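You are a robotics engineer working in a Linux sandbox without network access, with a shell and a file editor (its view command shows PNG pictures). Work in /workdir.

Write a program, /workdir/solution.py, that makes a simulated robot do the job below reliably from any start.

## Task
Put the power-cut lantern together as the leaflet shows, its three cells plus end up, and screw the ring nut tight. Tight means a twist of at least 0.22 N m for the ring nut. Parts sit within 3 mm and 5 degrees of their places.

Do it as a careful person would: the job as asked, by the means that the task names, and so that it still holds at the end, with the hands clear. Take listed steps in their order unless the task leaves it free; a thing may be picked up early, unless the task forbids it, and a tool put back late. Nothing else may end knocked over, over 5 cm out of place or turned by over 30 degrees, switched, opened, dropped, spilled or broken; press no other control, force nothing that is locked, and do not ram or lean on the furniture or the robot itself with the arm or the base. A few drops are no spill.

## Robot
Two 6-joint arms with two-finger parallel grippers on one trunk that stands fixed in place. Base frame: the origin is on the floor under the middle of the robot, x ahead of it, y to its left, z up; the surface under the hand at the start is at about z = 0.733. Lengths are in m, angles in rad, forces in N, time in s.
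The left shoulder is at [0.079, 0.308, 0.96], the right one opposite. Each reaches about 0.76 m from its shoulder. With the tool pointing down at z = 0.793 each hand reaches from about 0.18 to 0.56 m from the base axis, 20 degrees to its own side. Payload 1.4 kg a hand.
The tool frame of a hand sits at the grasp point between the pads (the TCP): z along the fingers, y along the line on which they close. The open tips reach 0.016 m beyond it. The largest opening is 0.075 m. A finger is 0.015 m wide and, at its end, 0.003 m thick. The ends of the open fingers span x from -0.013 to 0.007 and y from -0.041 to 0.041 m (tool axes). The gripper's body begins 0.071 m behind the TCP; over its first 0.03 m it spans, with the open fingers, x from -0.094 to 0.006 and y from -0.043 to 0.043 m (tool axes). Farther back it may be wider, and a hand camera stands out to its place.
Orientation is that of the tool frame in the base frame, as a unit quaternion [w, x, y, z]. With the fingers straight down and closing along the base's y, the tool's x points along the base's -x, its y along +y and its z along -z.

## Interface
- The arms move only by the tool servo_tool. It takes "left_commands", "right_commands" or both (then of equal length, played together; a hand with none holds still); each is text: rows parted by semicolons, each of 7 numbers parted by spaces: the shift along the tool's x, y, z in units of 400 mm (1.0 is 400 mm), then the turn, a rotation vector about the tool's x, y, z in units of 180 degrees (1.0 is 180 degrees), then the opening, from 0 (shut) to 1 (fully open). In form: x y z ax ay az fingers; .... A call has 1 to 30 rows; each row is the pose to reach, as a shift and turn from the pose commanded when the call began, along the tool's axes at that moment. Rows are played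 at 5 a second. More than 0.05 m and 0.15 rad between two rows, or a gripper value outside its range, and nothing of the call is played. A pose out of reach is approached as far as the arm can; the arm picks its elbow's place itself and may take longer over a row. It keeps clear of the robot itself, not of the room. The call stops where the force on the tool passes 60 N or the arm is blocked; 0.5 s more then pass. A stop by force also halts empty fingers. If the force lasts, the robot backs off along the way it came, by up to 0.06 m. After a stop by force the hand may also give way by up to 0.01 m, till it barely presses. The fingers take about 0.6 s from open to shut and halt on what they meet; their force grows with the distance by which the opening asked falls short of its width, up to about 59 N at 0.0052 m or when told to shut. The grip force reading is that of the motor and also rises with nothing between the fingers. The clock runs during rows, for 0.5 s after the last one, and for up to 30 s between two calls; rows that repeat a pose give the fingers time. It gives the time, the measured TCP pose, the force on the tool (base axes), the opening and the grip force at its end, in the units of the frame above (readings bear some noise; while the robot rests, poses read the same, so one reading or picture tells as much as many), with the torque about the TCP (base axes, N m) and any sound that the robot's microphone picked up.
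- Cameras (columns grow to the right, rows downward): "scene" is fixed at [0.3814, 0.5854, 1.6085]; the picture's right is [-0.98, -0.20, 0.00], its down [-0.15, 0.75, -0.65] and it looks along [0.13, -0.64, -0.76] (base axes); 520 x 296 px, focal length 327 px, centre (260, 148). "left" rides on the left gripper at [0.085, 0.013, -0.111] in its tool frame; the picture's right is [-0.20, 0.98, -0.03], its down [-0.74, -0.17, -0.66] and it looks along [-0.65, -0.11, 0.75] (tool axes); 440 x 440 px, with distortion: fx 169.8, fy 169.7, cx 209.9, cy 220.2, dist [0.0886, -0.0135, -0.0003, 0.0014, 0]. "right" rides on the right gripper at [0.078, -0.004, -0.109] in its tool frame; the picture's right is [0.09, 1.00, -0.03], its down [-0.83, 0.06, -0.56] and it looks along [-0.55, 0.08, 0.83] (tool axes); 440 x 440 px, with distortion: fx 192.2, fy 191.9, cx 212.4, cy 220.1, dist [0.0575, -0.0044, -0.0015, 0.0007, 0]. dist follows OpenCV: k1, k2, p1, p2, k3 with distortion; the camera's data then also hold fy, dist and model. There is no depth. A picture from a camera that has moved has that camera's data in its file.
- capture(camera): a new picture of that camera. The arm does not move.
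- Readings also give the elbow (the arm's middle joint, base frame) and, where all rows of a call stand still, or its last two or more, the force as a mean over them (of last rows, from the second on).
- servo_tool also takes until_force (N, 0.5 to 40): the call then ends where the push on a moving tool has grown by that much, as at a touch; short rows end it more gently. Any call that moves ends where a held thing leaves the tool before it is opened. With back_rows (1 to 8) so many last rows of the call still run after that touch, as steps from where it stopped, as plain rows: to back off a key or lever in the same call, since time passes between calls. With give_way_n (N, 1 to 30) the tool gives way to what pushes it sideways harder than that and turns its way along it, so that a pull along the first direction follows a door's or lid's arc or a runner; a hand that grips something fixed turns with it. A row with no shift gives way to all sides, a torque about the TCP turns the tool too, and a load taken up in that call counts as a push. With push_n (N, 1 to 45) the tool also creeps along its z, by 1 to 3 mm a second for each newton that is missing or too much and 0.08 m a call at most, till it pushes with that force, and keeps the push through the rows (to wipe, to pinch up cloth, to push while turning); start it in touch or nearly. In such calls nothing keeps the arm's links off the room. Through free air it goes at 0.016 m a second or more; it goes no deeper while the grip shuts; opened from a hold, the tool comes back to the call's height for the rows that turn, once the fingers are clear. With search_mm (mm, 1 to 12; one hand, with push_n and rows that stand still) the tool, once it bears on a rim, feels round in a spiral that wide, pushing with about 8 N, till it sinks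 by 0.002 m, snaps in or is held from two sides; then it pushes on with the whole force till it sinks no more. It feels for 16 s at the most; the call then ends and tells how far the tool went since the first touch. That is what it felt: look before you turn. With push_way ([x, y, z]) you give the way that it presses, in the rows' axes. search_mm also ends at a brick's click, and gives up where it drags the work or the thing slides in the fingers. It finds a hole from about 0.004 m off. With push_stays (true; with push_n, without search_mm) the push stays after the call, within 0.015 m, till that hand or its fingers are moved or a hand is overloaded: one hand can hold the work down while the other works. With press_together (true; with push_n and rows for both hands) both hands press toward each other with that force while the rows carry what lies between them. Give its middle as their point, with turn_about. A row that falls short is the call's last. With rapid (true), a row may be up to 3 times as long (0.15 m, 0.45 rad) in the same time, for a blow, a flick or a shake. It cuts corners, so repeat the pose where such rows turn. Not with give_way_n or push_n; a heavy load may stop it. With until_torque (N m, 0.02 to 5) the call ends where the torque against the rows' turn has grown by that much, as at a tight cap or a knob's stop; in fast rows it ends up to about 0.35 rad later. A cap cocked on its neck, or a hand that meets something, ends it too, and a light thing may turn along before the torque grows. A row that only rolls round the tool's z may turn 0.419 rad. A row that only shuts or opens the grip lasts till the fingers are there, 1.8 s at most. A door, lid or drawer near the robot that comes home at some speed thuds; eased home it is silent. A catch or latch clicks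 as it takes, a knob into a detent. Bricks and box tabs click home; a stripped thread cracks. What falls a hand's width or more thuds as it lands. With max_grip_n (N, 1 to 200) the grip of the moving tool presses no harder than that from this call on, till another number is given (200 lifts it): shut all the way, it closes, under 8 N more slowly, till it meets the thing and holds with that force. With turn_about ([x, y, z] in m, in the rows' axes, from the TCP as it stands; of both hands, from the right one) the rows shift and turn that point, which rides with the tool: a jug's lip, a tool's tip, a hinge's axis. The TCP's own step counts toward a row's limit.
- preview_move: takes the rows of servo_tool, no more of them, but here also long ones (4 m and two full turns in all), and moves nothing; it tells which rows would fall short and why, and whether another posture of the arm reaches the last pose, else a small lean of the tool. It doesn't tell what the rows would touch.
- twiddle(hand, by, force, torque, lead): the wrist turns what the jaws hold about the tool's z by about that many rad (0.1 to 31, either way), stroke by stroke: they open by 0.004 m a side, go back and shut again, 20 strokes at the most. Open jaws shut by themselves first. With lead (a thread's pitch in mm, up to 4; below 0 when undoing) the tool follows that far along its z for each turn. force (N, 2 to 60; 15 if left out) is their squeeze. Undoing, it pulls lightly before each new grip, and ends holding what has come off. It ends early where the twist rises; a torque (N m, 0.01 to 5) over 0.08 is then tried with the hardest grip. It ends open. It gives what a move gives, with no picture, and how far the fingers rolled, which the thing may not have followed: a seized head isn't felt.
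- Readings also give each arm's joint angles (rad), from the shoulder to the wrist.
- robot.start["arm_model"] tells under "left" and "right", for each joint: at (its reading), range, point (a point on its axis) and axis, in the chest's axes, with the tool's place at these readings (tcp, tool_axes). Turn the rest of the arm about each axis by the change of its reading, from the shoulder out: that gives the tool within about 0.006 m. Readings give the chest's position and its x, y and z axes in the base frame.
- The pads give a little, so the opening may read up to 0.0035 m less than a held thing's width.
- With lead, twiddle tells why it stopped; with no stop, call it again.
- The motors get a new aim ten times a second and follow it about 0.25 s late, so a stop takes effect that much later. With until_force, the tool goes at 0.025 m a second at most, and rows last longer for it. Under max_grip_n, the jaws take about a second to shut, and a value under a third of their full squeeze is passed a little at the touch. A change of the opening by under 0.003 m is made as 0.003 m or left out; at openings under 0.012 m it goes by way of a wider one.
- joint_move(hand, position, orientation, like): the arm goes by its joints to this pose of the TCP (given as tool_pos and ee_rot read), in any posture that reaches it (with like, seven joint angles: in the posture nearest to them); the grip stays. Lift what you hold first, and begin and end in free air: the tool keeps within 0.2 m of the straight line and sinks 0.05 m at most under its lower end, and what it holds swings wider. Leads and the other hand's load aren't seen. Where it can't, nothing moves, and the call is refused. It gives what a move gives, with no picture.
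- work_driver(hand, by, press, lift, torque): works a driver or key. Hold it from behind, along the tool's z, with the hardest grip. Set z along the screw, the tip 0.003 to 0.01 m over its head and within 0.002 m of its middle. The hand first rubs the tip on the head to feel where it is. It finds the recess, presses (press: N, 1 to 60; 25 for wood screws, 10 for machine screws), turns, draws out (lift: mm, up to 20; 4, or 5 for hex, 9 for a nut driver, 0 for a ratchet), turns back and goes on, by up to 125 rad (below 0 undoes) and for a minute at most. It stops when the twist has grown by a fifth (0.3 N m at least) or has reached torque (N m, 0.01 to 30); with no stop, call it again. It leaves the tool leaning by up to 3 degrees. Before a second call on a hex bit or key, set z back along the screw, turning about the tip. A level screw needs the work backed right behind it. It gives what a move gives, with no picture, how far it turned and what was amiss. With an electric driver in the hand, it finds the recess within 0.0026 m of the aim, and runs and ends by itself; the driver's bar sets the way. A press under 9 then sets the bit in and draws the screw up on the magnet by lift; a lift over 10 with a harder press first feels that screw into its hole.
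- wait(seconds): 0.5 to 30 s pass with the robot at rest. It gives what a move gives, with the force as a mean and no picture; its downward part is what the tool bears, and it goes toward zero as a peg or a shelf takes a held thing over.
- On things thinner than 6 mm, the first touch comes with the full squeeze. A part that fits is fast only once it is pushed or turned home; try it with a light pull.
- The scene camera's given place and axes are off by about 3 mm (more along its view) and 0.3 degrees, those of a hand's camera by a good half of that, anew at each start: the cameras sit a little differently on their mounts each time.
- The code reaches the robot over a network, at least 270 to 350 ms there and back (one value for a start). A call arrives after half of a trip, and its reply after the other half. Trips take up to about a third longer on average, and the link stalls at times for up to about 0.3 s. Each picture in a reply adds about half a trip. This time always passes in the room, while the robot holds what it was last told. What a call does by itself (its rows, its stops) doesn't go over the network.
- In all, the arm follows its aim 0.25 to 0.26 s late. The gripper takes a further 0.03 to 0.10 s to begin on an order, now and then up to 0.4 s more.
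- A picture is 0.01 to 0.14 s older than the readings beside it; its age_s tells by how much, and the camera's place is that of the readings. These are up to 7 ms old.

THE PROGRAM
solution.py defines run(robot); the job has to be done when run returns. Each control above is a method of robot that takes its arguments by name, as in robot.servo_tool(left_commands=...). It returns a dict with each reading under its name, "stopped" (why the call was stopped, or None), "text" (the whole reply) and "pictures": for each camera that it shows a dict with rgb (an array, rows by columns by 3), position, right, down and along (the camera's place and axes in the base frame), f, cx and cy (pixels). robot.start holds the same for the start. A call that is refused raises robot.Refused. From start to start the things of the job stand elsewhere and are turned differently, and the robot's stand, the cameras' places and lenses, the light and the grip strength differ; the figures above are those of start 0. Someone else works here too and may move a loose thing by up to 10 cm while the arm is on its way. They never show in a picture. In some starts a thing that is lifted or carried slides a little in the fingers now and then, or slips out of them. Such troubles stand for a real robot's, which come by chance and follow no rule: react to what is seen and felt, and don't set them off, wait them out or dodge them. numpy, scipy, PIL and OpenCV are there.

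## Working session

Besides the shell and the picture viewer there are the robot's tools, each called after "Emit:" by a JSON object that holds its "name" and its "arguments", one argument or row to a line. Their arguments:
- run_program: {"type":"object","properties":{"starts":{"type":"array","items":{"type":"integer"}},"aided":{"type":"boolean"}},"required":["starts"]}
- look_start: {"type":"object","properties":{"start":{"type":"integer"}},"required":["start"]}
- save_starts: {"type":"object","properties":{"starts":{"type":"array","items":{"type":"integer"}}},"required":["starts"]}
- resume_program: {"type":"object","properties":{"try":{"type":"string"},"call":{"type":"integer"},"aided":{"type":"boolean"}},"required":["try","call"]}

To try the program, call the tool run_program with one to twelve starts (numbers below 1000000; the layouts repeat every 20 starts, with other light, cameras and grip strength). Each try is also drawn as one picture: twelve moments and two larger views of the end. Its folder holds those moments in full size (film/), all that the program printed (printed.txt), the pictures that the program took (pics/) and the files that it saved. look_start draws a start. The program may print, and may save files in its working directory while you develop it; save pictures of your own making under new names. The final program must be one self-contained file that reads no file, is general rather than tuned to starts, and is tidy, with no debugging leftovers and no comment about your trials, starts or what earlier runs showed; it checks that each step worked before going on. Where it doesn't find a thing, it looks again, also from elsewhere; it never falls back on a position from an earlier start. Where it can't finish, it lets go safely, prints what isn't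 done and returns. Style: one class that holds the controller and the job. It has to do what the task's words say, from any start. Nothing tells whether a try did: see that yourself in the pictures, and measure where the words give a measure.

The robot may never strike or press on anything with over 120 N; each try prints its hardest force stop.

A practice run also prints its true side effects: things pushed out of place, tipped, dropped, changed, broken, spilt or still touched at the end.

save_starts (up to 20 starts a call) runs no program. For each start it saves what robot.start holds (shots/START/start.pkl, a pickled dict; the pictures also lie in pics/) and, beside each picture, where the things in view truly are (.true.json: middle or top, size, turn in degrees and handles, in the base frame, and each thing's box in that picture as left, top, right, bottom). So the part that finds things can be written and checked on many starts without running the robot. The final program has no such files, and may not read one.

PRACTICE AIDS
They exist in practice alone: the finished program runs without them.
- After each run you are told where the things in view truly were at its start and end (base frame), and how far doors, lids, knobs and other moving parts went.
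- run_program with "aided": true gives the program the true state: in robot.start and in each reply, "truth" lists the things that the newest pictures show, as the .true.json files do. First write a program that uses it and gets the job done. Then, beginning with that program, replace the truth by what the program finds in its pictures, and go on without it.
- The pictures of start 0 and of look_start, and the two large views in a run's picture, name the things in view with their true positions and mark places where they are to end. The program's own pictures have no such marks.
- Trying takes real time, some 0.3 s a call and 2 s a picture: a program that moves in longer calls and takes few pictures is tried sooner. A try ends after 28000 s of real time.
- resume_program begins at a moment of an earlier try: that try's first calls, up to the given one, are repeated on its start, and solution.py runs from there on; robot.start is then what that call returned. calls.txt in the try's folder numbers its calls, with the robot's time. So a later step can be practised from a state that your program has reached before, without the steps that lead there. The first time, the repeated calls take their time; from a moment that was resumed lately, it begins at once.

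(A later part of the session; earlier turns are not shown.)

```bash
cd /workdir && ls -la . src dev && wc -l src/*.py
```

```text
.:
total 44
drwxr-xr-x  9 agent agent 4096 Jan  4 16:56 .
drwxr-xr-x 22 root  root  4096 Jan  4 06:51 ..
drwxr-xr-x  3 agent agent 4096 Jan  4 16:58 dev
drwxr-xr-x  3 agent agent 4096 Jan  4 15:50 old
drwxr-xr-x  2 agent agent 4096 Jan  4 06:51 pics
drwxr-xr-x 45 agent agent 4096 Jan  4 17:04 runs
drwxr-xr-x 42 agent agent 4096 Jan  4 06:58 shots
-rw-r--r--  1 agent agent 1073 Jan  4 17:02 solution.py
drwxr-xr-x  2 agent agent 4096 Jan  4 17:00 src
drwxr-xr-x  3 agent agent 4096 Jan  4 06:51 start0

dev:
total 532
drwxr-xr-x 3 agent agent   4096 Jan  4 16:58 .
drwxr-xr-x 9 agent agent   4096 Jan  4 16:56 ..
drwxr-xr-x 2 agent agent   4096 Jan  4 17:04 __pycache__
-rwxr-xr-x 1 agent agent     85 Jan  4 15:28 build.sh
-rw-r--r-- 1 agent agent   1284 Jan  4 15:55 cal1.py
-rw-r--r-- 1 agent agent   2305 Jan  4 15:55 cal10.py
-rw-r--r-- 1 agent agent  63128 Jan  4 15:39 cal2.pkl
-rw-r--r-- 1 agent agent   5305 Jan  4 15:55 cal2.py
-rw-r--r-- 1 agent agent   1970 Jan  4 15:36 cal3.py
-rw-r--r-- 1 agent agent  78133 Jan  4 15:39 cal4.pkl
-rw-r--r-- 1 agent agent    806 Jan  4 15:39 cal4.py
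-rw-r--r-- 1 agent agent   2478 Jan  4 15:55 cal5.py
-rw-r--r-- 1 agent agent   1646 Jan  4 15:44 cal6.py
-rw-r--r-- 1 agent agent   1511 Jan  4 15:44 cal7.py
-rw-r--r-- 1 agent agent    991 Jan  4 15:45 cal8.py
-rw-r--r-- 1 agent agent 111159 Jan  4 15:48 cal9.pkl
-rw-r--r-- 1 agent agent    978 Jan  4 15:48 cal9.py
-rw-r--r-- 1 agent agent  17162 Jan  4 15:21 calposes.pkl
-rw-r--r-- 1 agent agent   1383 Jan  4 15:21 calposes.py
-rw-r--r-- 1 agent agent    532 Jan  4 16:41 ed.py
-rw-r--r-- 1 agent agent  68798 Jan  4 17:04 job.py
-rw-r--r-- 1 agent agent  23519 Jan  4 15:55 job0.py
-rw-r--r-- 1 agent agent   1135 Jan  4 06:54 kin.py
-rw-r--r-- 1 agent agent   2841 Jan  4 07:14 kin2.py
-rw-r--r-- 1 agent agent   1227 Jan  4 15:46 lay.py
-rw-r--r-- 1 agent agent   5192 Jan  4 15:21 lib.py
-rw-r--r-- 1 agent agent   1122 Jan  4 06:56 mont.py
-rw-r--r-- 1 agent agent   1174 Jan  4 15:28 off.py
-rw-r--r-- 1 agent agent   1165 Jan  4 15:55 off0.py
-rw-r--r-- 1 agent agent   1107 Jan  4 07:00 plot.py
-rw-r--r-- 1 agent agent   3618 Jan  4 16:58 rec.py
-rw-r--r-- 1 agent agent    427 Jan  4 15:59 replay.py
-rw-r--r-- 1 agent agent    467 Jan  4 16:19 sim.py
-rw-r--r-- 1 agent agent    560 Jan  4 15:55 t1.py
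-rw-r--r-- 1 agent agent   2163 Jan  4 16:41 t10.py
-rw-r--r-- 1 agent agent    393 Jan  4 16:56 t11.py
-rw-r--r-- 1 agent agent    356 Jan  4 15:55 t2.py
-rw-r--r-- 1 agent agent    622 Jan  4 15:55 t3.py
-rw-r--r-- 1 agent agent   1425 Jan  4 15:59 t4.py
-rw-r--r-- 1 agent agent    746 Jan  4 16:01 t5.py
-rw-r--r-- 1 agent agent    332 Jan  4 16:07 t6.py
-rw-r--r-- 1 agent agent    851 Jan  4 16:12 t7.py
-rw-r--r-- 1 agent agent   1083 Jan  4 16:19 t8.py
-rw-r--r-- 1 agent agent    323 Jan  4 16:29 t9.py
-rw-r--r-- 1 agent agent    339 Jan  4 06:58 truth.py

src:
total 100
drwxr-xr-x 2 agent agent  4096 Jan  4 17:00 .
drwxr-xr-x 9 agent agent  4096 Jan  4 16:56 ..
-rw-r--r-- 1 agent agent  5939 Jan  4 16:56 00_head.py
-rw-r--r-- 1 agent agent  2093 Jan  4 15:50 10_math.py
-rw-r--r-- 1 agent agent  5430 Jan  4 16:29 20_init.py
-rw-r--r-- 1 agent agent  4515 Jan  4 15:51 30_kin.py
-rw-r--r-- 1 agent agent  5553 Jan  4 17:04 35_motion.py
-rw-r--r-- 1 agent agent  6648 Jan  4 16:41 40_shapes.py
-rw-r--r-- 1 agent agent  7986 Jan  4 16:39 50_vision.py
-rw-r--r-- 1 agent agent 10769 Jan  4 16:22 55_search.py
-rw-r--r-- 1 agent agent  2167 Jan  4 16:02 58_look.py
-rw-r--r-- 1 agent agent  9955 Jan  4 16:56 60_plan.py
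-rw-r--r-- 1 agent agent  6074 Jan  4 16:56 70_handle.py
-rw-r--r-- 1 agent agent  1669 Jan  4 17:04 80_nut.py
  112 src/00_head.py
   72 src/10_math.py
  107 src/20_init.py
   77 src/30_kin.py
   98 src/35_motion.py
  112 src/40_shapes.py
  138 src/50_vision.py
  167 src/55_search.py
   50 src/58_look.py
  168 src/60_plan.py
  111 src/70_handle.py
   27 src/80_nut.py
 1239 total
```

```bash
cd /workdir && cat src/00_head.py src/10_math.py src/20_init.py src/30_kin.py
```

```text
"""Put the power-cut lantern together: cells, housing, light tower, globe, hood and ring nut.

Every part is a turned shape whose outline is fitted to the edges in the pictures. One Kalman
filter holds the parts' poses together with the errors of the arms and cameras, so the hands are
steered by what they see. Lengths are in metres and angles in radians, unless noted otherwise.
"""
from contextlib import suppress
from types import SimpleNamespace as Record

import cv2
import numpy as np
from numpy.linalg import norm
from scipy.linalg import block_diag
from scipy.spatial import ConvexHull
from scipy.spatial.transform import Rotation

MM = 0.001
DEG = np.pi / 180
X, Y, Z = np.eye(3)
ORIGIN = np.zeros(3)
MM_DEG = np.array([MM, MM, MM, DEG, DEG, DEG])
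TABLE_HEIGHT = 0.733
TRUNK_FRONT, TRUNK_TOP = 0.168, 0.925
# Other things may stand farther than FREE_BORDER from the parts, and up to FREE_HEIGHT high.
FREE_BORDER, FREE_HEIGHT = 0.13, 0.29

# The arm. Its joints are: swing, shoulder, elbow, wrist pitch, wrist yaw and roll.
ARM_ROOT = np.array([0.06, 0.3, 0.9602])
SHOULDER, UPPER_ARM, WRIST = 0.02, 0.264, 0.074
FOREARM, FOREARM_BEND = np.hypot(0.245, 0.06), np.arctan2(0.06, 0.245)
WRIST_TO_TCP = np.array([0.044, 0.0, 0.1663])
TOOL_AHEAD = np.array([-Z, Y, X]).T
TOOL_DOWN = np.array([-X, Y, -Z]).T
JOINT_LOW = np.array([-1.7, -1.0, 0.48, -1.46, -1.42, -1.98])
JOINT_HIGH = np.array([1.7, 1.95, 2.85, 1.46, 1.42, 1.98])
# A motor rests LAG behind its command and sinks by SAG; its link follows with some PLAY and
# droops by up to FLEX as the hand's leverage on it grows past FLEX_LEVER.
JOINT_LAG = np.array([6.7, 26.0, 17.5, 23.0, 17.0, 14.5]) / 1000
JOINT_SAG = np.array([0.0, 3.5, 4.0, 0.5, 0.0, 0.0]) / 1000
JOINT_PLAY = np.array([3.2, 1.5, 0.6, 0.9, 1.9, 0.6]) / 1000
JOINT_GIVE = 1 / np.array([80, 80, 80, 10, 10, 10])
JOINT_FLEX = np.array([0.0, 15.0, 3.0, 4.5, 1.3, 0.0]) / 1000
FLEX_LEVER = np.array([1.0, 1.0, 1.0, 0.015, 0.015, 1.0])
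HAND_MIDDLE = np.array([-0.03, 0.0, -0.1])
ARM_GAP = 0.06
FULL_OPENING = 0.075
FINGER_SLICES = [(14.5, 1.5), (11, 1.8), (7, 2.1), (2.5, 2.5), (-3, 3), (-9, 3.5), (-17, 5), (-28, 7), (-45, 11)]
FINGER_BALL = np.array([-25, 0, -35, 68]) * MM
PAD = np.array([0.5, 0.0, 9.5]) * MM

# Profiles of the parts in mm: "radius height colour" for each corner, from the foot outward
# and up. The colour is that of the face that begins there; a capital marks a visible edge.
# g: green, k: black, m: metal, r: red, y: yellow, w: white, c: clear.
PROFILES = {
    "plate": "0 0 g, 53.4 0 g, 55.6 2.8 g, 55.6 13.9 g, 54.7 15.2 g, 53.5 15.7 g, 49.2 15.7 G,"
             "49.2 24.2 G, 47.7 24.2 G, 47.7 15.7 G, 0 15.7 g",
    "rod": "2.9 15.7 m, 2.9 182.5 m, 1.8 184 m, 0 184 m",
    "cup": "18.8 15.7 K, 18.8 30.5 k, 17.3 30.5 k, 16.9 15.9 G, 7.9 15.9 M, 0 15.9 m",
    "cell": "0 0 m, 16.2 0 R, 16.2 42 Y, 16.2 57.6 M, 15.8 58.4 m, 0 58.4 m",
    "housing": "0 60 g, 51 60 g, 51 0 g, 53.4 0 g, 52.7 61.6 g, 51.8 63.9 g, 47.9 65.6 g, 30.8 65.6 G,"
               "30.8 69.9 G, 29.5 69.9 G, 29.5 65.6 g, 18.7 65.6 G, 18.7 77.7 G, 3.6 77.7 K, 3.6 60 k",
    "tower": "3.3 0 w, 12.9 0 w, 12.9 3 w, 9.5 4 w, 9.5 49.7 W, 3.3 49.7 K, 3.3 0 k",
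    "globe": "27.8 0 C, 27.8 68 C",
    "hood": "3.4 0 g, 24 0 g, 24 6.3 g, 46 6.3 g, 46 7.4 g, 18 16 G, 18 26.7 G, 3.4 26.7 K, 3.4 0 k",
    "nut": "0 0 k, 2.8 0 K, 12.6 0 k, 14.1 1.7 k, 14.1 13 k, 12.6 15.5 k, 0 15.5 k",
    "ring": "10.6 -1.6 m, 11.7 -1.1 m, 12.2 0 m, 11.7 1.1 m, 10.6 1.6 m, 9.5 1.1 m, 9 0 m, 9.5 -1.1 m,"
            "10.6 -1.6 m",
}
CUP_PLACES = 27.6 * MM * np.array([[np.cos(a), np.sin(a), 0] for a in np.array([90, 210, 330]) * DEG])
RING_HEIGHT = 25.8 * MM
# What each colour looks like, and by how much it varies: log brightness, red/green and green/blue.
TINTS = {
    "g": (4.1, -0.45, 0.3, 0.6, 0.22, 0.25),
    "k": (3.5, -0.05, 0.05, 0.75, 0.3, 0.2),
    "m": (4.7, 0.0, 0.0, 0.8, 0.2, 0.25),
    "r": (4.0, 0.72, 0.42, 0.5, 0.33, 0.45),
    "y": (4.4, 0.2, 0.8, 0.5, 0.17, 0.5),
    "w": (4.8, 0.07, 0.1, 0.5, 0.13, 0.18),
    "c": (4.6, 0.05, 0.1, 0.6, 0.2, 0.25),
}

# The room that a part takes up, as rings in mm: inner and outer radius, foot and top.
RINGS = {
    "base": [(0, 56, 0, 17), (0, 49.5, 17, 31), (0, 3, 31, 184)],
    "cell": [(0, 16.3, 0, 60)],
    "housing": [(0, 53.5, 0, 66), (28.5, 31, 66, 70), (0, 18.7, 66, 78)],
    "tower": [(0, 13, 0, 4), (0, 9.5, 4, 50)],
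    "globe": [(0, 28, 0, 68)],
    "hood": [(0, 46, 0, 9), (0, 36, 9, 13), (0, 25, 13, 15.5), (0, 18, 15.5, 27)],
    "nut": [(0, 14.2, 0, 16), (0, 12, 16, 38)],
}
# The parts in the leaflet's order, in mm: height of the middle and radius on which it lies on its side;
# width of the grip, of the open fingers around it, and the floor above which they stay; its foot's height
# in the lantern, from how far above that it comes down, and how far above it has a narrow gate to pass.
PARTS = {
    "base": Record(middle=20, side=None, width=6, gape=36, floor=130, seat=0, rise=35, gates=()),
    "cell": Record(middle=30, side=16.3, width=32.5, gape=55, floor=37, seat=16, rise=80, gates=(15,)),
    "housing": Record(middle=35, side=53.5, width=37, gape=49, floor=66, seat=16, rise=190, gates=(108, 9)),
    "tower": Record(middle=25, side=11.5, width=19, gape=41, floor=25, seat=94, rise=115, gates=(90,)),
    "globe": Record(middle=34, side=28, width=55.5, gape=75, floor=40, seat=82, rise=125, gates=(4,)),
    "hood": Record(middle=12, side=None, width=36, gape=58, floor=15, seat=144, rise=65, gates=(40, 6)),
    "nut": Record(middle=8, side=14.1, width=28, gape=50, floor=-1, seat=171, rise=40, gates=(13,)),
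}
GRASP_ANGLES = np.arange(-180, 180, 5) * DEG
STAGE_COST = 4.0
GRIP_FORCE = 30

# Where the left hand waits and looks about (the right one opposite): x, y, z, yaw and tilt in degrees.
LOOKOUTS = [(0.30, 0.36, 1.03, -25, 20), (0.42, 0.20, 1.0, -10, 25), (0.46, 0.34, 1.0, -65, 30),
            (0.33, 0.22, 1.0, 20, 10)]


def turn(vector):
    """Rotation matrices from rotation vectors."""
    return Rotation.from_rotvec(vector).as_matrix()


def spin(axis, angle):
    """Rotation matrices about one axis."""
    return turn(np.multiply.outer(angle, axis))


def twist(matrix):
    """Rotation vectors from rotation matrices."""
    return Rotation.from_matrix(matrix).as_rotvec()


def unit(vector):
    return vector / (norm(vector, axis=-1, keepdims=True) + 1e-12)


def aim(yaw, tilt):
    """Tool axes with the fingers leaning out from straight down by tilt, toward yaw."""
    return spin(Z, yaw) @ spin(Y, -tilt) @ TOOL_DOWN


def pose(place, axes=np.eye(3)):
    """4 x 4 matrices from places and axes."""
    place = np.asarray(place, float)
    result = np.zeros(np.broadcast_shapes(place.shape[:-1], axes.shape[:-2]) + (4, 4))
    result[..., :3, :3], result[..., :3, 3], result[..., 3, 3] = axes, place, 1
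    return result


def place_of(frame):
    return frame[..., :3, 3]


def axes_of(frame):
    return frame[..., :3, :3]


def inverse(frame):
    return np.linalg.inv(frame)


def carry(frame, points):
    """Points given in a frame, in the axes in which that frame is given."""
    return points @ np.swapaxes(axes_of(frame), -1, -2) + (
        place_of(frame) if frame.ndim == 2 else place_of(frame)[:, None])


def nudge(step, pivot=ORIGIN):
    """The motions made of a shift step[:3] and a turn step[3:] about pivot."""
    axes = turn(step[..., 3:])
    return pose(pivot + step[..., :3] - axes @ pivot, axes)


def step_of(frame):
    """The shift and turn that make up a pose."""
    return np.concatenate([place_of(frame), twist(axes_of(frame))], -1)


def lever(frame, pivot=ORIGIN):
    """The matrix that turns a small step in a frame's own axes into an outer one about pivot."""
    axes = axes_of(frame)
    return np.block([[axes, np.cross(place_of(frame) - pivot, axes.T).T], [0 * axes, axes]])


def grid(*values):
    """All combinations of the values, as one flat array for each argument."""
    return [column.ravel() for column in np.meshgrid(*values, indexing="ij")]


class LanternJob:
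    """The controller of both arms and the job that it does.

    A step that goes wrong raises RuntimeError; the job then looks again and tries anew.
    """

    def __init__(self, robot):
        self.robot, self.reply = robot, robot.start
        self.solids = {name: self.read_profile(text) for name, text in PROFILES.items()}
        self.random = np.random.default_rng(0)
        self.frames, self.doubt = [], np.zeros((0, 0))
        self.arms, self.things, self.views, self.sketches = [], [], [], {}
        self.area = self.room = None
        self.table = self.add_frame(None, pose(TABLE_HEIGHT * Z), [0, 0, 8, 0, 0, 0])
        self.scene = self.add_frame(None, self.camera_pose(robot.start["pictures"]["scene"]),
                                    [3, 3, 5, 0.3, 0.3, 0.3], name="scene")
        self.parts = [self.add_frame(self.table, np.eye(4), 0, kind=kind)
                      for kind in PARTS for _ in range(3 if kind == "cell" else 1)]
        self.base = self.parts[0]
        self.add_arm("left", 1)
        self.add_arm("right", -1)

    def add_arm(self, name, side):
        """An arm is a chain of frames: root, joints, hand and camera, each with its own error."""
        arm = Record(name=name, side=side, origin=ARM_ROOT * [1, side, 1], opening=FULL_OPENING,
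                     offsets=np.zeros(6), way=np.zeros(6), lift=0.0)
        arm.angles = arm.motors = arm.command = self.read_joints(arm)
        mount = inverse(self.read_pose(arm)) @ self.camera_pose(self.reply["pictures"][name])
        arm.root = self.add_frame(None, pose(arm.origin), [15, 6, 8, 0.4, 0.8, 0])
        arm.joints = self.add_frame(arm.root, np.eye(4), [10, 10, 10, 3.5, 2, 3.5])
        arm.hand = self.add_frame(arm.joints, np.eye(4), [2, 2, 2, 0.2, 0.2, 0.2])
        arm.camera = self.add_frame(arm.hand, mount, [1.7, 1.7, 2, 0.2, 0.2, 0.2], name=name)
        self.arms.append(arm)
        self.refresh()
        place = place_of(arm.hand.pose)
        self.learn(self.slopes(arm.hand, place)[:3], place_of(self.read_pose(arm)) - place, 6 * MM)

    def other(self, arm):
        return self.arms[arm is self.arms[0]]

    def load(self, arm):
        """The thing that an arm holds, if any."""
        return next((thing for thing in self.things if thing.parent is arm.hand), None)

    # ---------------------------------------------------------------- the filter

    def add_frame(self, parent, local, doubt, **more):
        """A frame that rides on its parent, with six slots in the filter; doubt is in mm and degrees."""
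        frame = Record(slots=slice(len(self.doubt), len(self.doubt) + 6), parent=parent, local=local,
                       pose=local, gears=np.eye(6), **more)
        self.frames.append(frame)
        self.doubt = block_diag(self.doubt, np.diag((doubt * MM_DEG) ** 2))
        return frame

    def attach(self, frame, parent, where, doubt, pivot=ORIGIN):
        """Hang a frame on a parent at a pose in the room, and forget what was known of it."""
        frame.parent, frame.local = parent, inverse(parent.pose) @ where
        self.refresh()
        self.doubt[frame.slots] = self.doubt[:, frame.slots] = 0
        self.loosen(frame, doubt, pivot)

    def loosen(self, frame, doubt, pivot=ORIGIN):
        """Allow for a frame having moved; doubt is in its own axes or, on the table, in the room's."""
        spread = lever(pose(pivot)) * doubt * MM_DEG
        if frame.parent is self.table:
            spread = np.c_[lever(pose(pivot, axes_of(frame.pose).T)) * doubt * MM_DEG, spread[:, 5]]
        self.doubt[frame.slots, frame.slots] += spread @ spread.T

    def refresh(self):
        """Work out the pose of every frame in the room."""
        for arm in self.arms:
            joints = arm.angles + self.bend(arm, arm.angles)
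            arm.joints.local = self.chain(joints)[0]
            arm.joints.gears = lever(pose(ORIGIN, axes_of(arm.joints.local).T)) @ self.jacobian(joints)
        for frame in self.frames:
            frame.pose, parent = frame.local, frame.parent
            while parent:
                frame.pose, parent = parent.local @ frame.pose, parent.parent

    def slopes(self, frame, pivot):
        """How a frame shifts and turns about pivot with each slot of the filter."""
        slopes = np.zeros((6, len(self.doubt)))
        while frame:
            slopes[:, frame.slots] = lever(frame.pose, pivot) @ frame.gears
            frame = frame.parent
        return slopes

    def correct(self, change):
        """Move every frame by its share of a change of the filter's state."""
        for frame in self.frames:
            frame.local = frame.local @ nudge(change[frame.slots])
        for arm in self.arms:
            arm.offsets = arm.offsets + change[arm.joints.slots]
        self.refresh()

    def learn(self, slopes, misses, noise):
        """The Kalman update for measurements that differ by misses from what was expected."""
        shared = slopes @ self.doubt
        gain = np.linalg.solve(shared @ slopes.T + noise ** 2 * np.eye(len(misses)), shared).T
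        self.doubt = self.doubt - gain @ shared
        self.correct(gain @ misses)

    def spread(self, frame, observer, pivot):
        """The covariance of a frame's shift and turn about pivot against another frame."""
        slopes = self.slopes(frame, pivot) - self.slopes(observer, pivot)
        return slopes @ self.doubt @ slopes.T

    # ---------------------------------------------------------------- kinematics

    @staticmethod
    def chain(joints):
        """From the arm's root: the tool's pose, and the places and axes of the six joints."""
        swing, shoulder, elbow, pitch, yaw, roll = np.asarray(joints).T
        slope = shoulder + elbow + pitch - np.pi / 2
        fore, zero = shoulder + elbow - FOREARM_BEND, 0 * swing
        out = np.cumsum([zero, SHOULDER + zero, UPPER_ARM * np.sin(shoulder),
                         FOREARM * np.sin(fore), WRIST * np.cos(slope), zero], 0)
        up = np.cumsum([zero, zero, UPPER_ARM * np.cos(shoulder),
                        FOREARM * np.cos(fore), -WRIST * np.sin(slope), zero], 0)
        places = np.stack([out * np.cos(swing), out * np.sin(swing), up], -1)
        plane = spin(Z, swing) @ spin(Y, slope)
        axes = plane @ spin(Z, yaw) @ spin(X, roll) @ TOOL_AHEAD
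        hinges = np.array([Z + places[0], plane @ Y, plane @ Y, plane @ Y, plane @ Z, axes @ Z])
        return pose(places[5] + axes @ WRIST_TO_TCP, axes), places, hinges

    @staticmethod
    def unchain(tool):
        """The joint angles for a pose from the arm's root; beyond reach, those of a straight arm."""
        centre = place_of(tool) - axes_of(tool) @ WRIST_TO_TCP
        swing = np.arctan2(centre[..., 1], centre[..., 0])
        rest = spin(Z, -swing) @ axes_of(tool) @ TOOL_AHEAD.T
        slope = (np.arctan2(-rest[..., 2, 0], rest[..., 0, 0]) + 2) % (2 * np.pi) - 2
        yaw = np.arcsin(np.clip(rest[..., 1, 0], -1, 1))
        roll = np.arctan2(-rest[..., 1, 2], rest[..., 1, 1])
        out = np.hypot(centre[..., 0], centre[..., 1]) - SHOULDER - WRIST * np.cos(slope)
        up = centre[..., 2] + WRIST * np.sin(slope)
        cosine = (out ** 2 + up ** 2 - UPPER_ARM ** 2 - FOREARM ** 2) / (2 * UPPER_ARM * FOREARM)
        fold = np.arccos(np.clip(cosine, -1, 1))
        shoulder = np.arctan2(out, up) - np.arctan2(FOREARM * np.sin(fold),
                                                    UPPER_ARM + FOREARM * np.cos(fold))
        elbow = fold + FOREARM_BEND
        return np.stack([swing, shoulder, elbow, slope + np.pi / 2 - shoulder - elbow, yaw, roll], -1)

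    def jacobian(self, joints, point=ORIGIN):
        """How a point of the tool shifts, and the tool turns, with each joint."""
        tool, places, hinges = self.chain(joints)
        shifts = np.cross(hinges, place_of(tool) + axes_of(tool) @ point - places)
        return np.moveaxis(np.concatenate([shifts, hinges], -1), 0, -1)

    def bend(self, arm, angles):
        """By how much the links truly stand off the angles that are read."""
        leverage = -self.jacobian(angles, HAND_MIDDLE)[..., 2, :]
        return arm.offsets + JOINT_FLEX * np.tanh(leverage / FLEX_LEVER)

    def hand_at(self, arm, angles):
        """The true pose of the tool at these angles."""
        return arm.root.pose @ self.chain(angles + self.bend(arm, angles))[0] @ arm.hand.local

    def solve(self, arm, tools):
        """The angles that truly bring the tool to these poses, and how far inside their limits they are."""
        joints = self.unchain(inverse(arm.root.pose) @ tools @ inverse(arm.hand.local))
        angles = joints - self.bend(arm, joints - arm.offsets)
        plain = self.unchain(pose(-arm.origin) @ tools)
        lowest, highest = np.minimum.reduce([angles, joints, plain]), np.maximum(angles, plain)
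        return angles, np.minimum(lowest - JOINT_LOW, JOINT_HIGH - highest).min(-1)

    def read_pose(self, arm):
        w, x, y, z = self.reply[arm.name + "_ee_rot"]
        return pose(self.reply[arm.name + "_tool_pos"], Rotation.from_quat([x, y, z, w]).as_matrix())

    def read_joints(self, arm):
        """The motors' angles as read, sharpened by the finer reading of the tool's pose."""
        swing, shoulder, _, elbow, pitch, yaw, roll = self.reply[arm.name + "_joint angles"]
        joints = np.array([-arm.side * swing, shoulder, elbow, pitch,
                           arm.side * (yaw - np.pi / 2), -arm.side * roll])
        read, tool = self.read_pose(arm), pose(arm.origin) @ self.chain(joints)[0]
        weight = np.array([10, 10, 10, 1, 1, 1])
        miss = weight * np.r_[place_of(read) - place_of(tool), twist(axes_of(read) @ axes_of(tool).T)]
        slopes = weight[:, None] * self.jacobian(joints)
        return joints + np.linalg.solve(slopes.T @ slopes + np.eye(6), slopes.T @ miss)

    def width(self, arm):
        return self.reply[arm.name + "_width"]
```

```bash
cd /workdir && cat src/35_motion.py src/40_shapes.py src/50_vision.py
```

```text
    # ---------------------------------------------------------------- moving

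    def play(self, arm, commands, **options):
        """Send joint commands to the servo as rows, and take in the readings."""
        for part in np.array_split(commands, (len(commands) + 29) // 30):
            steps = step_of(inverse(self.chain(arm.command)[0]) @ self.chain(part)[0])
            rows = np.c_[steps[:, :3] / 0.4, steps[:, 3:] / np.pi,
                         np.full(len(part), arm.opening / FULL_OPENING)]
            text = ";".join(" ".join(f"{value:.7f}" for value in row) for row in rows)
            self.reply = self.robot.servo_tool(**{arm.name + "_commands": text}, **options)
            trouble = self.reply["stopped"] or "out of reach" in self.reply["text"] and "a pose was out of reach"
            arm.command = self.read_joints(arm) if trouble else part[-1]
            if trouble and not self.reply["stopped"]:
                self.hold_still(arm)
            for each in self.arms:
                self.track(each)
            self.refresh()
            if trouble:
                raise RuntimeError(trouble)

    def hold_still(self, arm):
        """Make the pose that is read the commanded one."""
        with suppress(self.robot.Refused):
            self.reply = self.robot.joint_move(
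                hand=arm.name, position=self.reply[arm.name + "_tool_pos"],
                orientation=self.reply[arm.name + "_ee_rot"], like=self.reply[arm.name + "_joint angles"])

    def track(self, arm):
        """Follow the motors' readings; the farther they went, the less the hand's last error counts."""
        motors = self.read_joints(arm)
        moved, arm.motors = motors - arm.motors, motors
        arm.angles = np.clip(arm.angles, motors - JOINT_PLAY, motors + JOINT_PLAY)
        kept = np.exp(-norm(moved) / 1.5)
        arm.hand.local = nudge(kept * step_of(arm.hand.local))
        self.doubt[arm.hand.slots] *= kept
        self.doubt[:, arm.hand.slots] *= kept
        wander = 1 + 0.2 * norm(place_of(arm.root.pose) - arm.origin) / MM
        self.loosen(arm.hand, np.sqrt(1 - kept ** 2) * np.array([wander] * 3 + [0.25] * 3))

    def bearing(self, arm, angles):
        """By how much each joint yields to a newton of weight at the fingers."""
        return JOINT_GIVE * self.jacobian(angles + arm.offsets, PAD)[..., 2, :]

    def follow(self, arm, path, lift=None, **options):
        """Lead the links along a path of angles, one row each, ahead by what friction, play and the load take."""
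        at, lead = arm.angles, arm.command - arm.angles - arm.lift * self.bearing(arm, arm.angles)
        arm.lift = arm.lift if lift is None else lift
        commands = [arm.command]
        for target, borne in zip(path, arm.lift * self.bearing(arm, path)):
            way = np.sign(target - at)
            moves = np.abs(target - at) > np.where(way == arm.way, 0, 0.002)
            fresh = moves & ((way != arm.way) | (np.abs(target - arm.angles) > 0.1))
            lead = np.where(fresh, way * (JOINT_LAG + JOINT_PLAY) - JOINT_SAG, lead)
            if len(commands) == 1 and fresh.any():
                commands += list(arm.command + np.outer([0.45, 0.95], at + lead + borne - arm.command))
            at, arm.way = np.where(moves, target, at), np.where(moves, way, arm.way)
            commands.append(np.clip(at + lead + borne, JOINT_LOW - 0.07, JOINT_HIGH + 0.07))
        rows = [np.linspace(begin, end, int(self.length(begin, end) / 1.3) + 2)[1:]
                for begin, end in zip(commands, commands[1:] + commands[-1:])]
        arm.angles = at
        self.play(arm, np.vstack(rows), **options)

    def weigh(self, arm):
        """After a move through free air: learn the load's weight from how far the joints have yielded."""
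        bearing = self.bearing(arm, arm.angles)
        miss = arm.command - arm.motors + JOINT_SAG - arm.way * JOINT_LAG - arm.lift * bearing
        arm.lift += 0.7 * (bearing @ miss) / (bearing @ bearing + 0.003 ** 2)

    def length(self, begin, end):
        """The way between two postures, in rows of an easy pace."""
        tools = self.chain(np.linspace(begin, end, 6))[0]
        steps = step_of(inverse(tools[:-1]) @ tools[1:])
        return 5 * max(norm(steps[:, :3], axis=1).max() / 0.035, norm(steps[:, 3:], axis=1).max() / 0.11)

    @staticmethod
    def eased(rows):
        """Shares of a way that begin and end gently, and are nowhere longer than one in rows."""
        shares = np.linspace(0, 1, int(1.3 * rows) + 4)[1:]
        return shares - 0.55 * np.sin(2 * np.pi * shares) / (2 * np.pi) - 0.25 * np.sin(4 * np.pi * shares) / (4 * np.pi)

    def swing(self, arm, angles):
        """Go straight to a posture, joint by joint alike."""
        shares = self.eased(self.length(arm.angles, angles))
        self.follow(arm, arm.angles + np.outer(shares, angles - arm.angles))

    def slide(self, arm, tool, pace=0.015, **options):
        """Bring the tool to a pose along a straight line, by up to pace in a row."""
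        step = step_of(inverse(arm.hand.pose) @ tool)
        shares = self.eased(max(norm(step[:3]) / pace, norm(step[3:]) / 0.1))
        path, slack = self.solve(arm, arm.hand.pose @ nudge(np.outer(shares, step)))
        if slack[-1] < -0.1:
            raise RuntimeError(f"a pose is beyond the {arm.name} arm's reach")
        self.follow(arm, path, **options)

    def set_fingers(self, arm, opening, force=200):
        arm.opening = opening
        self.play(arm, np.tile(arm.command, (2, 1)), max_grip_n=force)

    # ---------------------------------------------------------------- shapes

    @staticmethod
    def read_profile(text):
        corners = [corner.split() for corner in text.split(",")]
        points = np.array([corner[:2] for corner in corners], float) * MM
        along = unit(np.diff(points, axis=0))
        return Record(points=points, normals=along[:, ::-1] * [1, -1],
                      sharp=np.array([corner[2].isupper() for corner in corners]),
                      colours=[corner[2].lower() for corner in corners],
                      clear=corners[0][2] == "C")

    def pieces(self, thing):
        """The turned solids of a thing with their poses."""
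        if thing.kind == "base":
            return [(self.solids["plate"], thing.pose), (self.solids["rod"], thing.pose)] + [
                (self.solids["cup"], thing.pose @ pose(place)) for place in CUP_PLACES]
        if thing.kind == "nut":
            return [(self.solids["nut"], thing.pose),
                    (self.solids["ring"], thing.pose @ pose(RING_HEIGHT * Z, spin(X, np.pi / 2)))]
        return [(self.solids[thing.kind], thing.pose)]

    @staticmethod
    def solid_edges(solid, eye, spacing):
        """Points, tangents and outward normals along the edges that a solid shows to an eye."""
        radius, height = solid.points.T
        counts = np.where(radius > 0, np.maximum(8, 2 * np.pi * radius / spacing), 0).astype(int)
        corner = np.repeat(np.arange(len(radius)), counts)
        angle = np.concatenate([np.arange(n) * 2 * np.pi / max(n, 1) for n in counts])
        out = np.c_[np.cos(angle), np.sin(angle), 0 * angle]
        toward = np.c_[out @ eye - radius[corner], eye[2] - height[corner]]
        before = solid.normals[np.maximum(corner - 1, 0)]
        after = solid.normals[np.minimum(corner, len(radius) - 2)]
        facing = ((before * toward).sum(1) > 0) * 1 + ((after * toward).sum(1) > 0)
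        convex = before[:, 0] * after[:, 1] > before[:, 1] * after[:, 0]
        keep = (facing == 1) & convex | (facing == 2) & solid.sharp[corner] | solid.clear
        mean = unit(before + after)
        edges = [np.hstack([out * radius[corner, None] + Z * height[corner, None], np.cross(Z, out),
                            out * mean[:, :1] + Z * mean[:, 1:]])[keep]]
        for start, end, normal in zip(solid.points, solid.points[1:], solid.normals):
            cosine = (normal @ start - normal[1] * eye[2]) / (normal[0] * np.hypot(*eye[:2]) + 1e-12)
            count = int(norm(end - start) / spacing)
            if abs(cosine) >= 1 or count < 1 or normal[0] <= 0:
                continue
            line = start + np.outer((np.arange(count) + 0.5) / count, end - start)
            for side in (-1, 1):
                angle = np.arctan2(eye[1], eye[0]) + side * np.arccos(cosine)
                plane = np.array([[np.cos(angle), np.sin(angle), 0], Z])
                ways = np.r_[unit(end - start) @ plane, normal @ plane]
                edges.append(np.hstack([line @ plane, np.tile(ways, (count, 1))]))
        return np.split(np.vstack(edges), 3, axis=1)

    @staticmethod
    def solid_hides(solid, eye, points):
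        """Whether the solid stands between each point and the eye."""
        hides = np.zeros(len(points), bool)
        rays = unit(eye - points)
        middle = Z * solid.points[:, 1].mean()
        near = norm(np.cross(middle - points, rays), axis=1) < norm(solid.points - middle[1:], axis=1).max()
        (x, y, z), (u, v, w) = points[near].T[:, :, None], rays[near].T[:, :, None]
        (radius, height), (out, up) = solid.points[:-1].T, np.diff(solid.points, axis=0).T
        offset, slope = radius * up + (z - height) * out, w * out
        a = (u * u + v * v) * up ** 2 - slope ** 2 + 1e-20
        b = (x * u + y * v) * up ** 2 - offset * slope
        c = (x * x + y * y) * up ** 2 - offset ** 2
        square = np.where(up == 0, 0, b * b - a * c)
        for sign in (-1, 1):
            way = (-b + sign * np.sqrt(np.maximum(square, 0))) / a
            share = ((np.hypot(x + way * u, y + way * v) - radius) * out
                     + (z + way * w - height) * up) / (out ** 2 + up ** 2)
            hides[near] |= ((square >= 0) & (way > 0) & (share >= 0) & (share <= 1)
                            & (way < norm(eye - points[near], axis=1)[:, None])).any(1)
        return hides

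    @staticmethod
    def hand_balls(width):
        """Centres and radii of balls that fill a hand with its fingers this far apart."""
        half, balls = width / MM / 2, []
        for z, radius in FINGER_SLICES:
            for x in np.linspace(7 - radius, radius - 6 - 0.85 * (16 - z), 4):
                balls += [(x, side * (half + radius), z, radius) for side in (-1, 1)]
        span = max(30, half + 12)
        balls += [(x, y, -74, 14) for x, y in zip(*grid(np.linspace(-81, -6, 5), np.linspace(-span, span, 6)))]
        balls += [(-44, 0, z, 33) for z in (-105, -130, -160)]
        balls += [(x, 0, -110, 9) for x in range(-5, 70, 14)]
        return np.array(balls) * MM

    @staticmethod
    def part_balls(kind):
        """Centres and radii of balls that line a part's outside."""
        balls = []
        for _, outer, foot, top in RINGS[kind]:
            size = min(outer, (top - foot) / 2, 12)
            angles, heights = grid(np.linspace(0, 2 * np.pi, int((outer - size) / 3) + 1, endpoint=False),
                                   np.linspace(foot + size, top - size, int((top - foot) / 25) + 1))
            balls.append(np.c_[(outer - size) * np.cos(angles), (outer - size) * np.sin(angles), heights,
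                               size + 0 * angles])
        return np.vstack(balls) * MM

    def body_balls(self, arm, angles, width, loaded=False):
        """Centres (for each posture) and radii of balls that fill an arm, its hand and camera, and its load."""
        tool, places, hinges = self.chain(angles + self.bend(arm, angles))
        balls = np.vstack([self.hand_balls(width), np.r_[carry(arm.camera.local, -10 * MM * Z), 26 * MM]])
        if loaded and (load := self.load(arm)):
            lining = self.part_balls(load.kind)
            balls = np.vstack([balls, np.c_[carry(load.local, lining[:, :3]), lining[:, 3]]])
        links = np.concatenate([np.linspace(places[2], places[3], 7), 
                                np.linspace(places[3], places[4] + 0.036 * hinges[4], 3)[1:]])
        centres = np.concatenate([carry(arm.root.pose, np.moveaxis(links, 0, -2)),
                                  carry(arm.root.pose @ tool @ arm.hand.local, balls[:, :3])], -2)
        return centres, np.r_[[42 * MM] * len(links), balls[:, 3]]

    # ---------------------------------------------------------------- pictures

    @staticmethod
    def camera_pose(picture):
        axes = np.array([picture["right"], picture["down"], picture["along"]]).T
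        return pose(picture["position"], turn(twist(axes)))

    def snap(self, camera):
        """A new picture with its camera's data and the balls of the arms that may stand in its way."""
        picture = self.robot.capture(camera=camera.name)["pictures"][camera.name]
        screens = []
        for arm in self.arms:
            centres, radii = self.body_balls(arm, arm.angles, self.width(arm))
            screens.append(np.c_[carry(inverse(camera.pose), centres), 1.2 * radii + 2 * MM])
        image = cv2.GaussianBlur(np.asarray(picture["rgb"], np.float32), (0, 0), 0.6)
        return Record(camera=camera, pose=camera.pose, image=image, maps=self.make_maps(image),
                      screens=np.vstack(screens), lens=np.asarray(picture.get("dist", np.zeros(5))),
                      focus=np.array([picture["f"], picture.get("fy", picture["f"])]),
                      centre=np.array([picture["cx"], picture["cy"]]) - 0.5)

    @staticmethod
    def make_maps(image):
        """Per pixel: the edge's strength and doubled direction, and the colour as in TINTS."""
        scale = 3 + 0.06 * image.mean(2, keepdims=True)
        dx, dy = (cv2.Sobel(image, cv2.CV_32F, a, 1 - a) / 8 / scale for a in (1, 0))
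        power = 1 + (dx * dx + dy * dy).sum(2)
        red, green, blue = np.moveaxis(np.log(image + 6), 2, 0)
        return Record(edges=np.dstack([(dx * dx - dy * dy).sum(2) / power, 2 * (dx * dy).sum(2) / power]),
                      tints=np.dstack([(red + green + blue) / 3, red - green, green - blue]))

    @staticmethod
    def project(view, points):
        """Pixels of points, and whether each lies in the picture."""
        local = (points - place_of(view.pose)) @ axes_of(view.pose)
        depth = np.maximum(local[..., 2], 1e-3)
        x, y = np.clip(local[..., 0] / depth, -3, 3), np.clip(local[..., 1] / depth, -3, 3)
        k1, k2, p1, p2, k3 = view.lens
        r2 = x * x + y * y
        scale = 1 + r2 * (k1 + r2 * (k2 + r2 * k3))
        pixels = view.centre + view.focus * np.stack(
            [x * scale + 2 * p1 * x * y + p2 * (r2 + 2 * x * x),
             y * scale + 2 * p2 * x * y + p1 * (r2 + 2 * y * y)], -1)
        size = np.array(view.image.shape[1::-1])
        return pixels, (local[..., 2] > 0.02) & (r2 < 2.6) & ((pixels > 2) & (pixels < size - 3)).all(-1)

    @staticmethod
    def sample(image, pixels, method=cv2.INTER_LINEAR):
        return cv2.remap(image, pixels.astype(np.float32), None, method, borderMode=cv2.BORDER_REPLICATE)

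    @staticmethod
    def screened(points, balls):
        """Whether a ball stands between the origin and each point."""
        balls = balls[norm(balls[:, :3], axis=1) > 1.3 * balls[:, 3]]
        along = np.clip(unit(points) @ balls[:, :3].T, 0, norm(points, axis=-1, keepdims=True))
        return ((balls[:, :3] ** 2).sum(1) + along * (along - 2 * unit(points) @ balls[:, :3].T)
                < balls[:, 3] ** 2).any(-1)

    def visible(self, view, points, things=()):
        """Whether each point is in the picture, behind no arm and none of the things."""
        seen = self.project(view, points)[1]
        seen[seen] = ~self.screened(carry(inverse(view.pose), points[seen]), view.screens)
        for thing in things:
            for solid, frame in self.pieces(thing):
                if not solid.clear and seen.any():
                    back = inverse(frame)
                    seen[seen] = ~self.solid_hides(solid, carry(back, place_of(view.pose)),
                                                   carry(back, points[seen]))
        return seen

    def outline(self, view, things, others=(), pitch=2.5):
        """Points, tangents and the things' numbers along their visible edges, about pitch pixels apart."""
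        edges = [np.zeros((0, 10))]
        for number, thing in enumerate(things):
            for solid, frame in self.pieces(thing):
                eye = carry(inverse(frame), place_of(view.pose))
                spacing = pitch * max(norm(eye - Z * solid.points[:, 1].mean()), 0.08) / view.focus[0]
                points, tangents, normals = self.solid_edges(solid, eye, spacing)
                edges.append(np.c_[carry(frame, points), tangents @ axes_of(frame).T,
                                   carry(frame, points + 0.15 * MM * normals), [number] * len(points)])
        edges = np.vstack(edges)
        edges = edges[self.visible(view, edges[:, 6:9], [*things, *others])]
        return edges[:, :3], edges[:, 3:6], edges[:, 9].astype(int)

    def edge_pixels(self, view, points, tangents):
        """Pixels of edge points and the directions across the edges there."""
        pixels = self.project(view, points)[0]
        along = unit(self.project(view, points + 0.1 * MM * tangents)[0] - pixels)
        return pixels, along[..., ::-1] * [1, -1]

    # ---------------------------------------------------------------- fitting

    def crossings(self, view, pixels, across, span):
        """Offsets and strengths (0 to 1) of the edges met across each pixel, within span."""
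        offsets = np.arange(-span - 1.5, span + 1.6, 0.5)
        lines = pixels[:, None] + offsets[:, None] * across[:, None]
        along = across[:, None, ::-1] * [1, -1]
        colour = sum(self.sample(view.image, lines + side * along, cv2.INTER_CUBIC)
                     for side in (-1, 0, 1)) / 3
        slope = norm(colour[:, 2:] - colour[:, :-2], axis=2)
        left, middle, right = slope[:, :-2], slope[:, 1:-1], slope[:, 2:]
        peak = (middle > left) & (middle >= right)
        shift = 0.25 * (right - left) / np.maximum(2 * middle - left - right, 1e-6)
        contrast = (middle / (3 + 0.06 * colour[:, 2:-2].mean(2))) ** 2
        return offsets[2:-2] + peak * shift, peak * contrast / (1 + contrast)

    def edge_slopes(self, view, things):
        """Pixels and cross directions of the things' edges, and how far they move with each slot."""
        points, tangents, owners = self.outline(view, things)
        pixels, across = self.edge_pixels(view, points, tangents)
        moved = self.project(view, points[:, None] + 1e-5 * np.eye(3))[0] - pixels[:, None]
        shifts = (moved * across[:, None]).sum(2) / 1e-5
        steps = np.hstack([shifts, np.cross(points, shifts)])
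        slopes = -steps @ self.slopes(view.camera, ORIGIN)
        for number, thing in enumerate(things):
            slopes[owners == number] += steps[owners == number] @ self.slopes(thing, ORIGIN)
        return pixels, across, slopes

    def fit(self, view, things):
        """Correct the filter till the things' outlines lie on the edges of the newest picture."""
        total, doubt = np.zeros(len(self.doubt)), self.doubt
        for span in (10, 5, 3, 2):
            pixels, across, slopes = self.edge_slopes(view, things)
            if len(pixels) == 0:
                break
            offsets, strengths = self.crossings(view, pixels, across, span)
            expected = np.sqrt(np.abs((slopes @ self.doubt * slopes).sum(1, keepdims=True)))
            change = 0 * total
            for blur in np.geomspace(span / 2, max(span / 6, 0.5), 6):
                blur = np.minimum(blur, 0.6 + 1.2 * expected)
                shares = strengths * np.exp(-0.5 * ((offsets - (slopes @ change)[:, None]) / blur) ** 2)
                weights = shares / (0.25 + shares.sum(1, keepdims=True)) / (2 * blur) ** 2
                stiffness = (slopes.T * weights.sum(1)) @ slopes
                doubt = np.linalg.solve(np.eye(len(total)) + self.doubt @ stiffness, self.doubt)
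                change = doubt @ (slopes.T @ (weights * offsets).sum(1) + stiffness @ total) - total
            self.correct(change)
            total, view.pose = total + change, view.camera.pose
        self.doubt = (doubt + doubt.T) / 2
```

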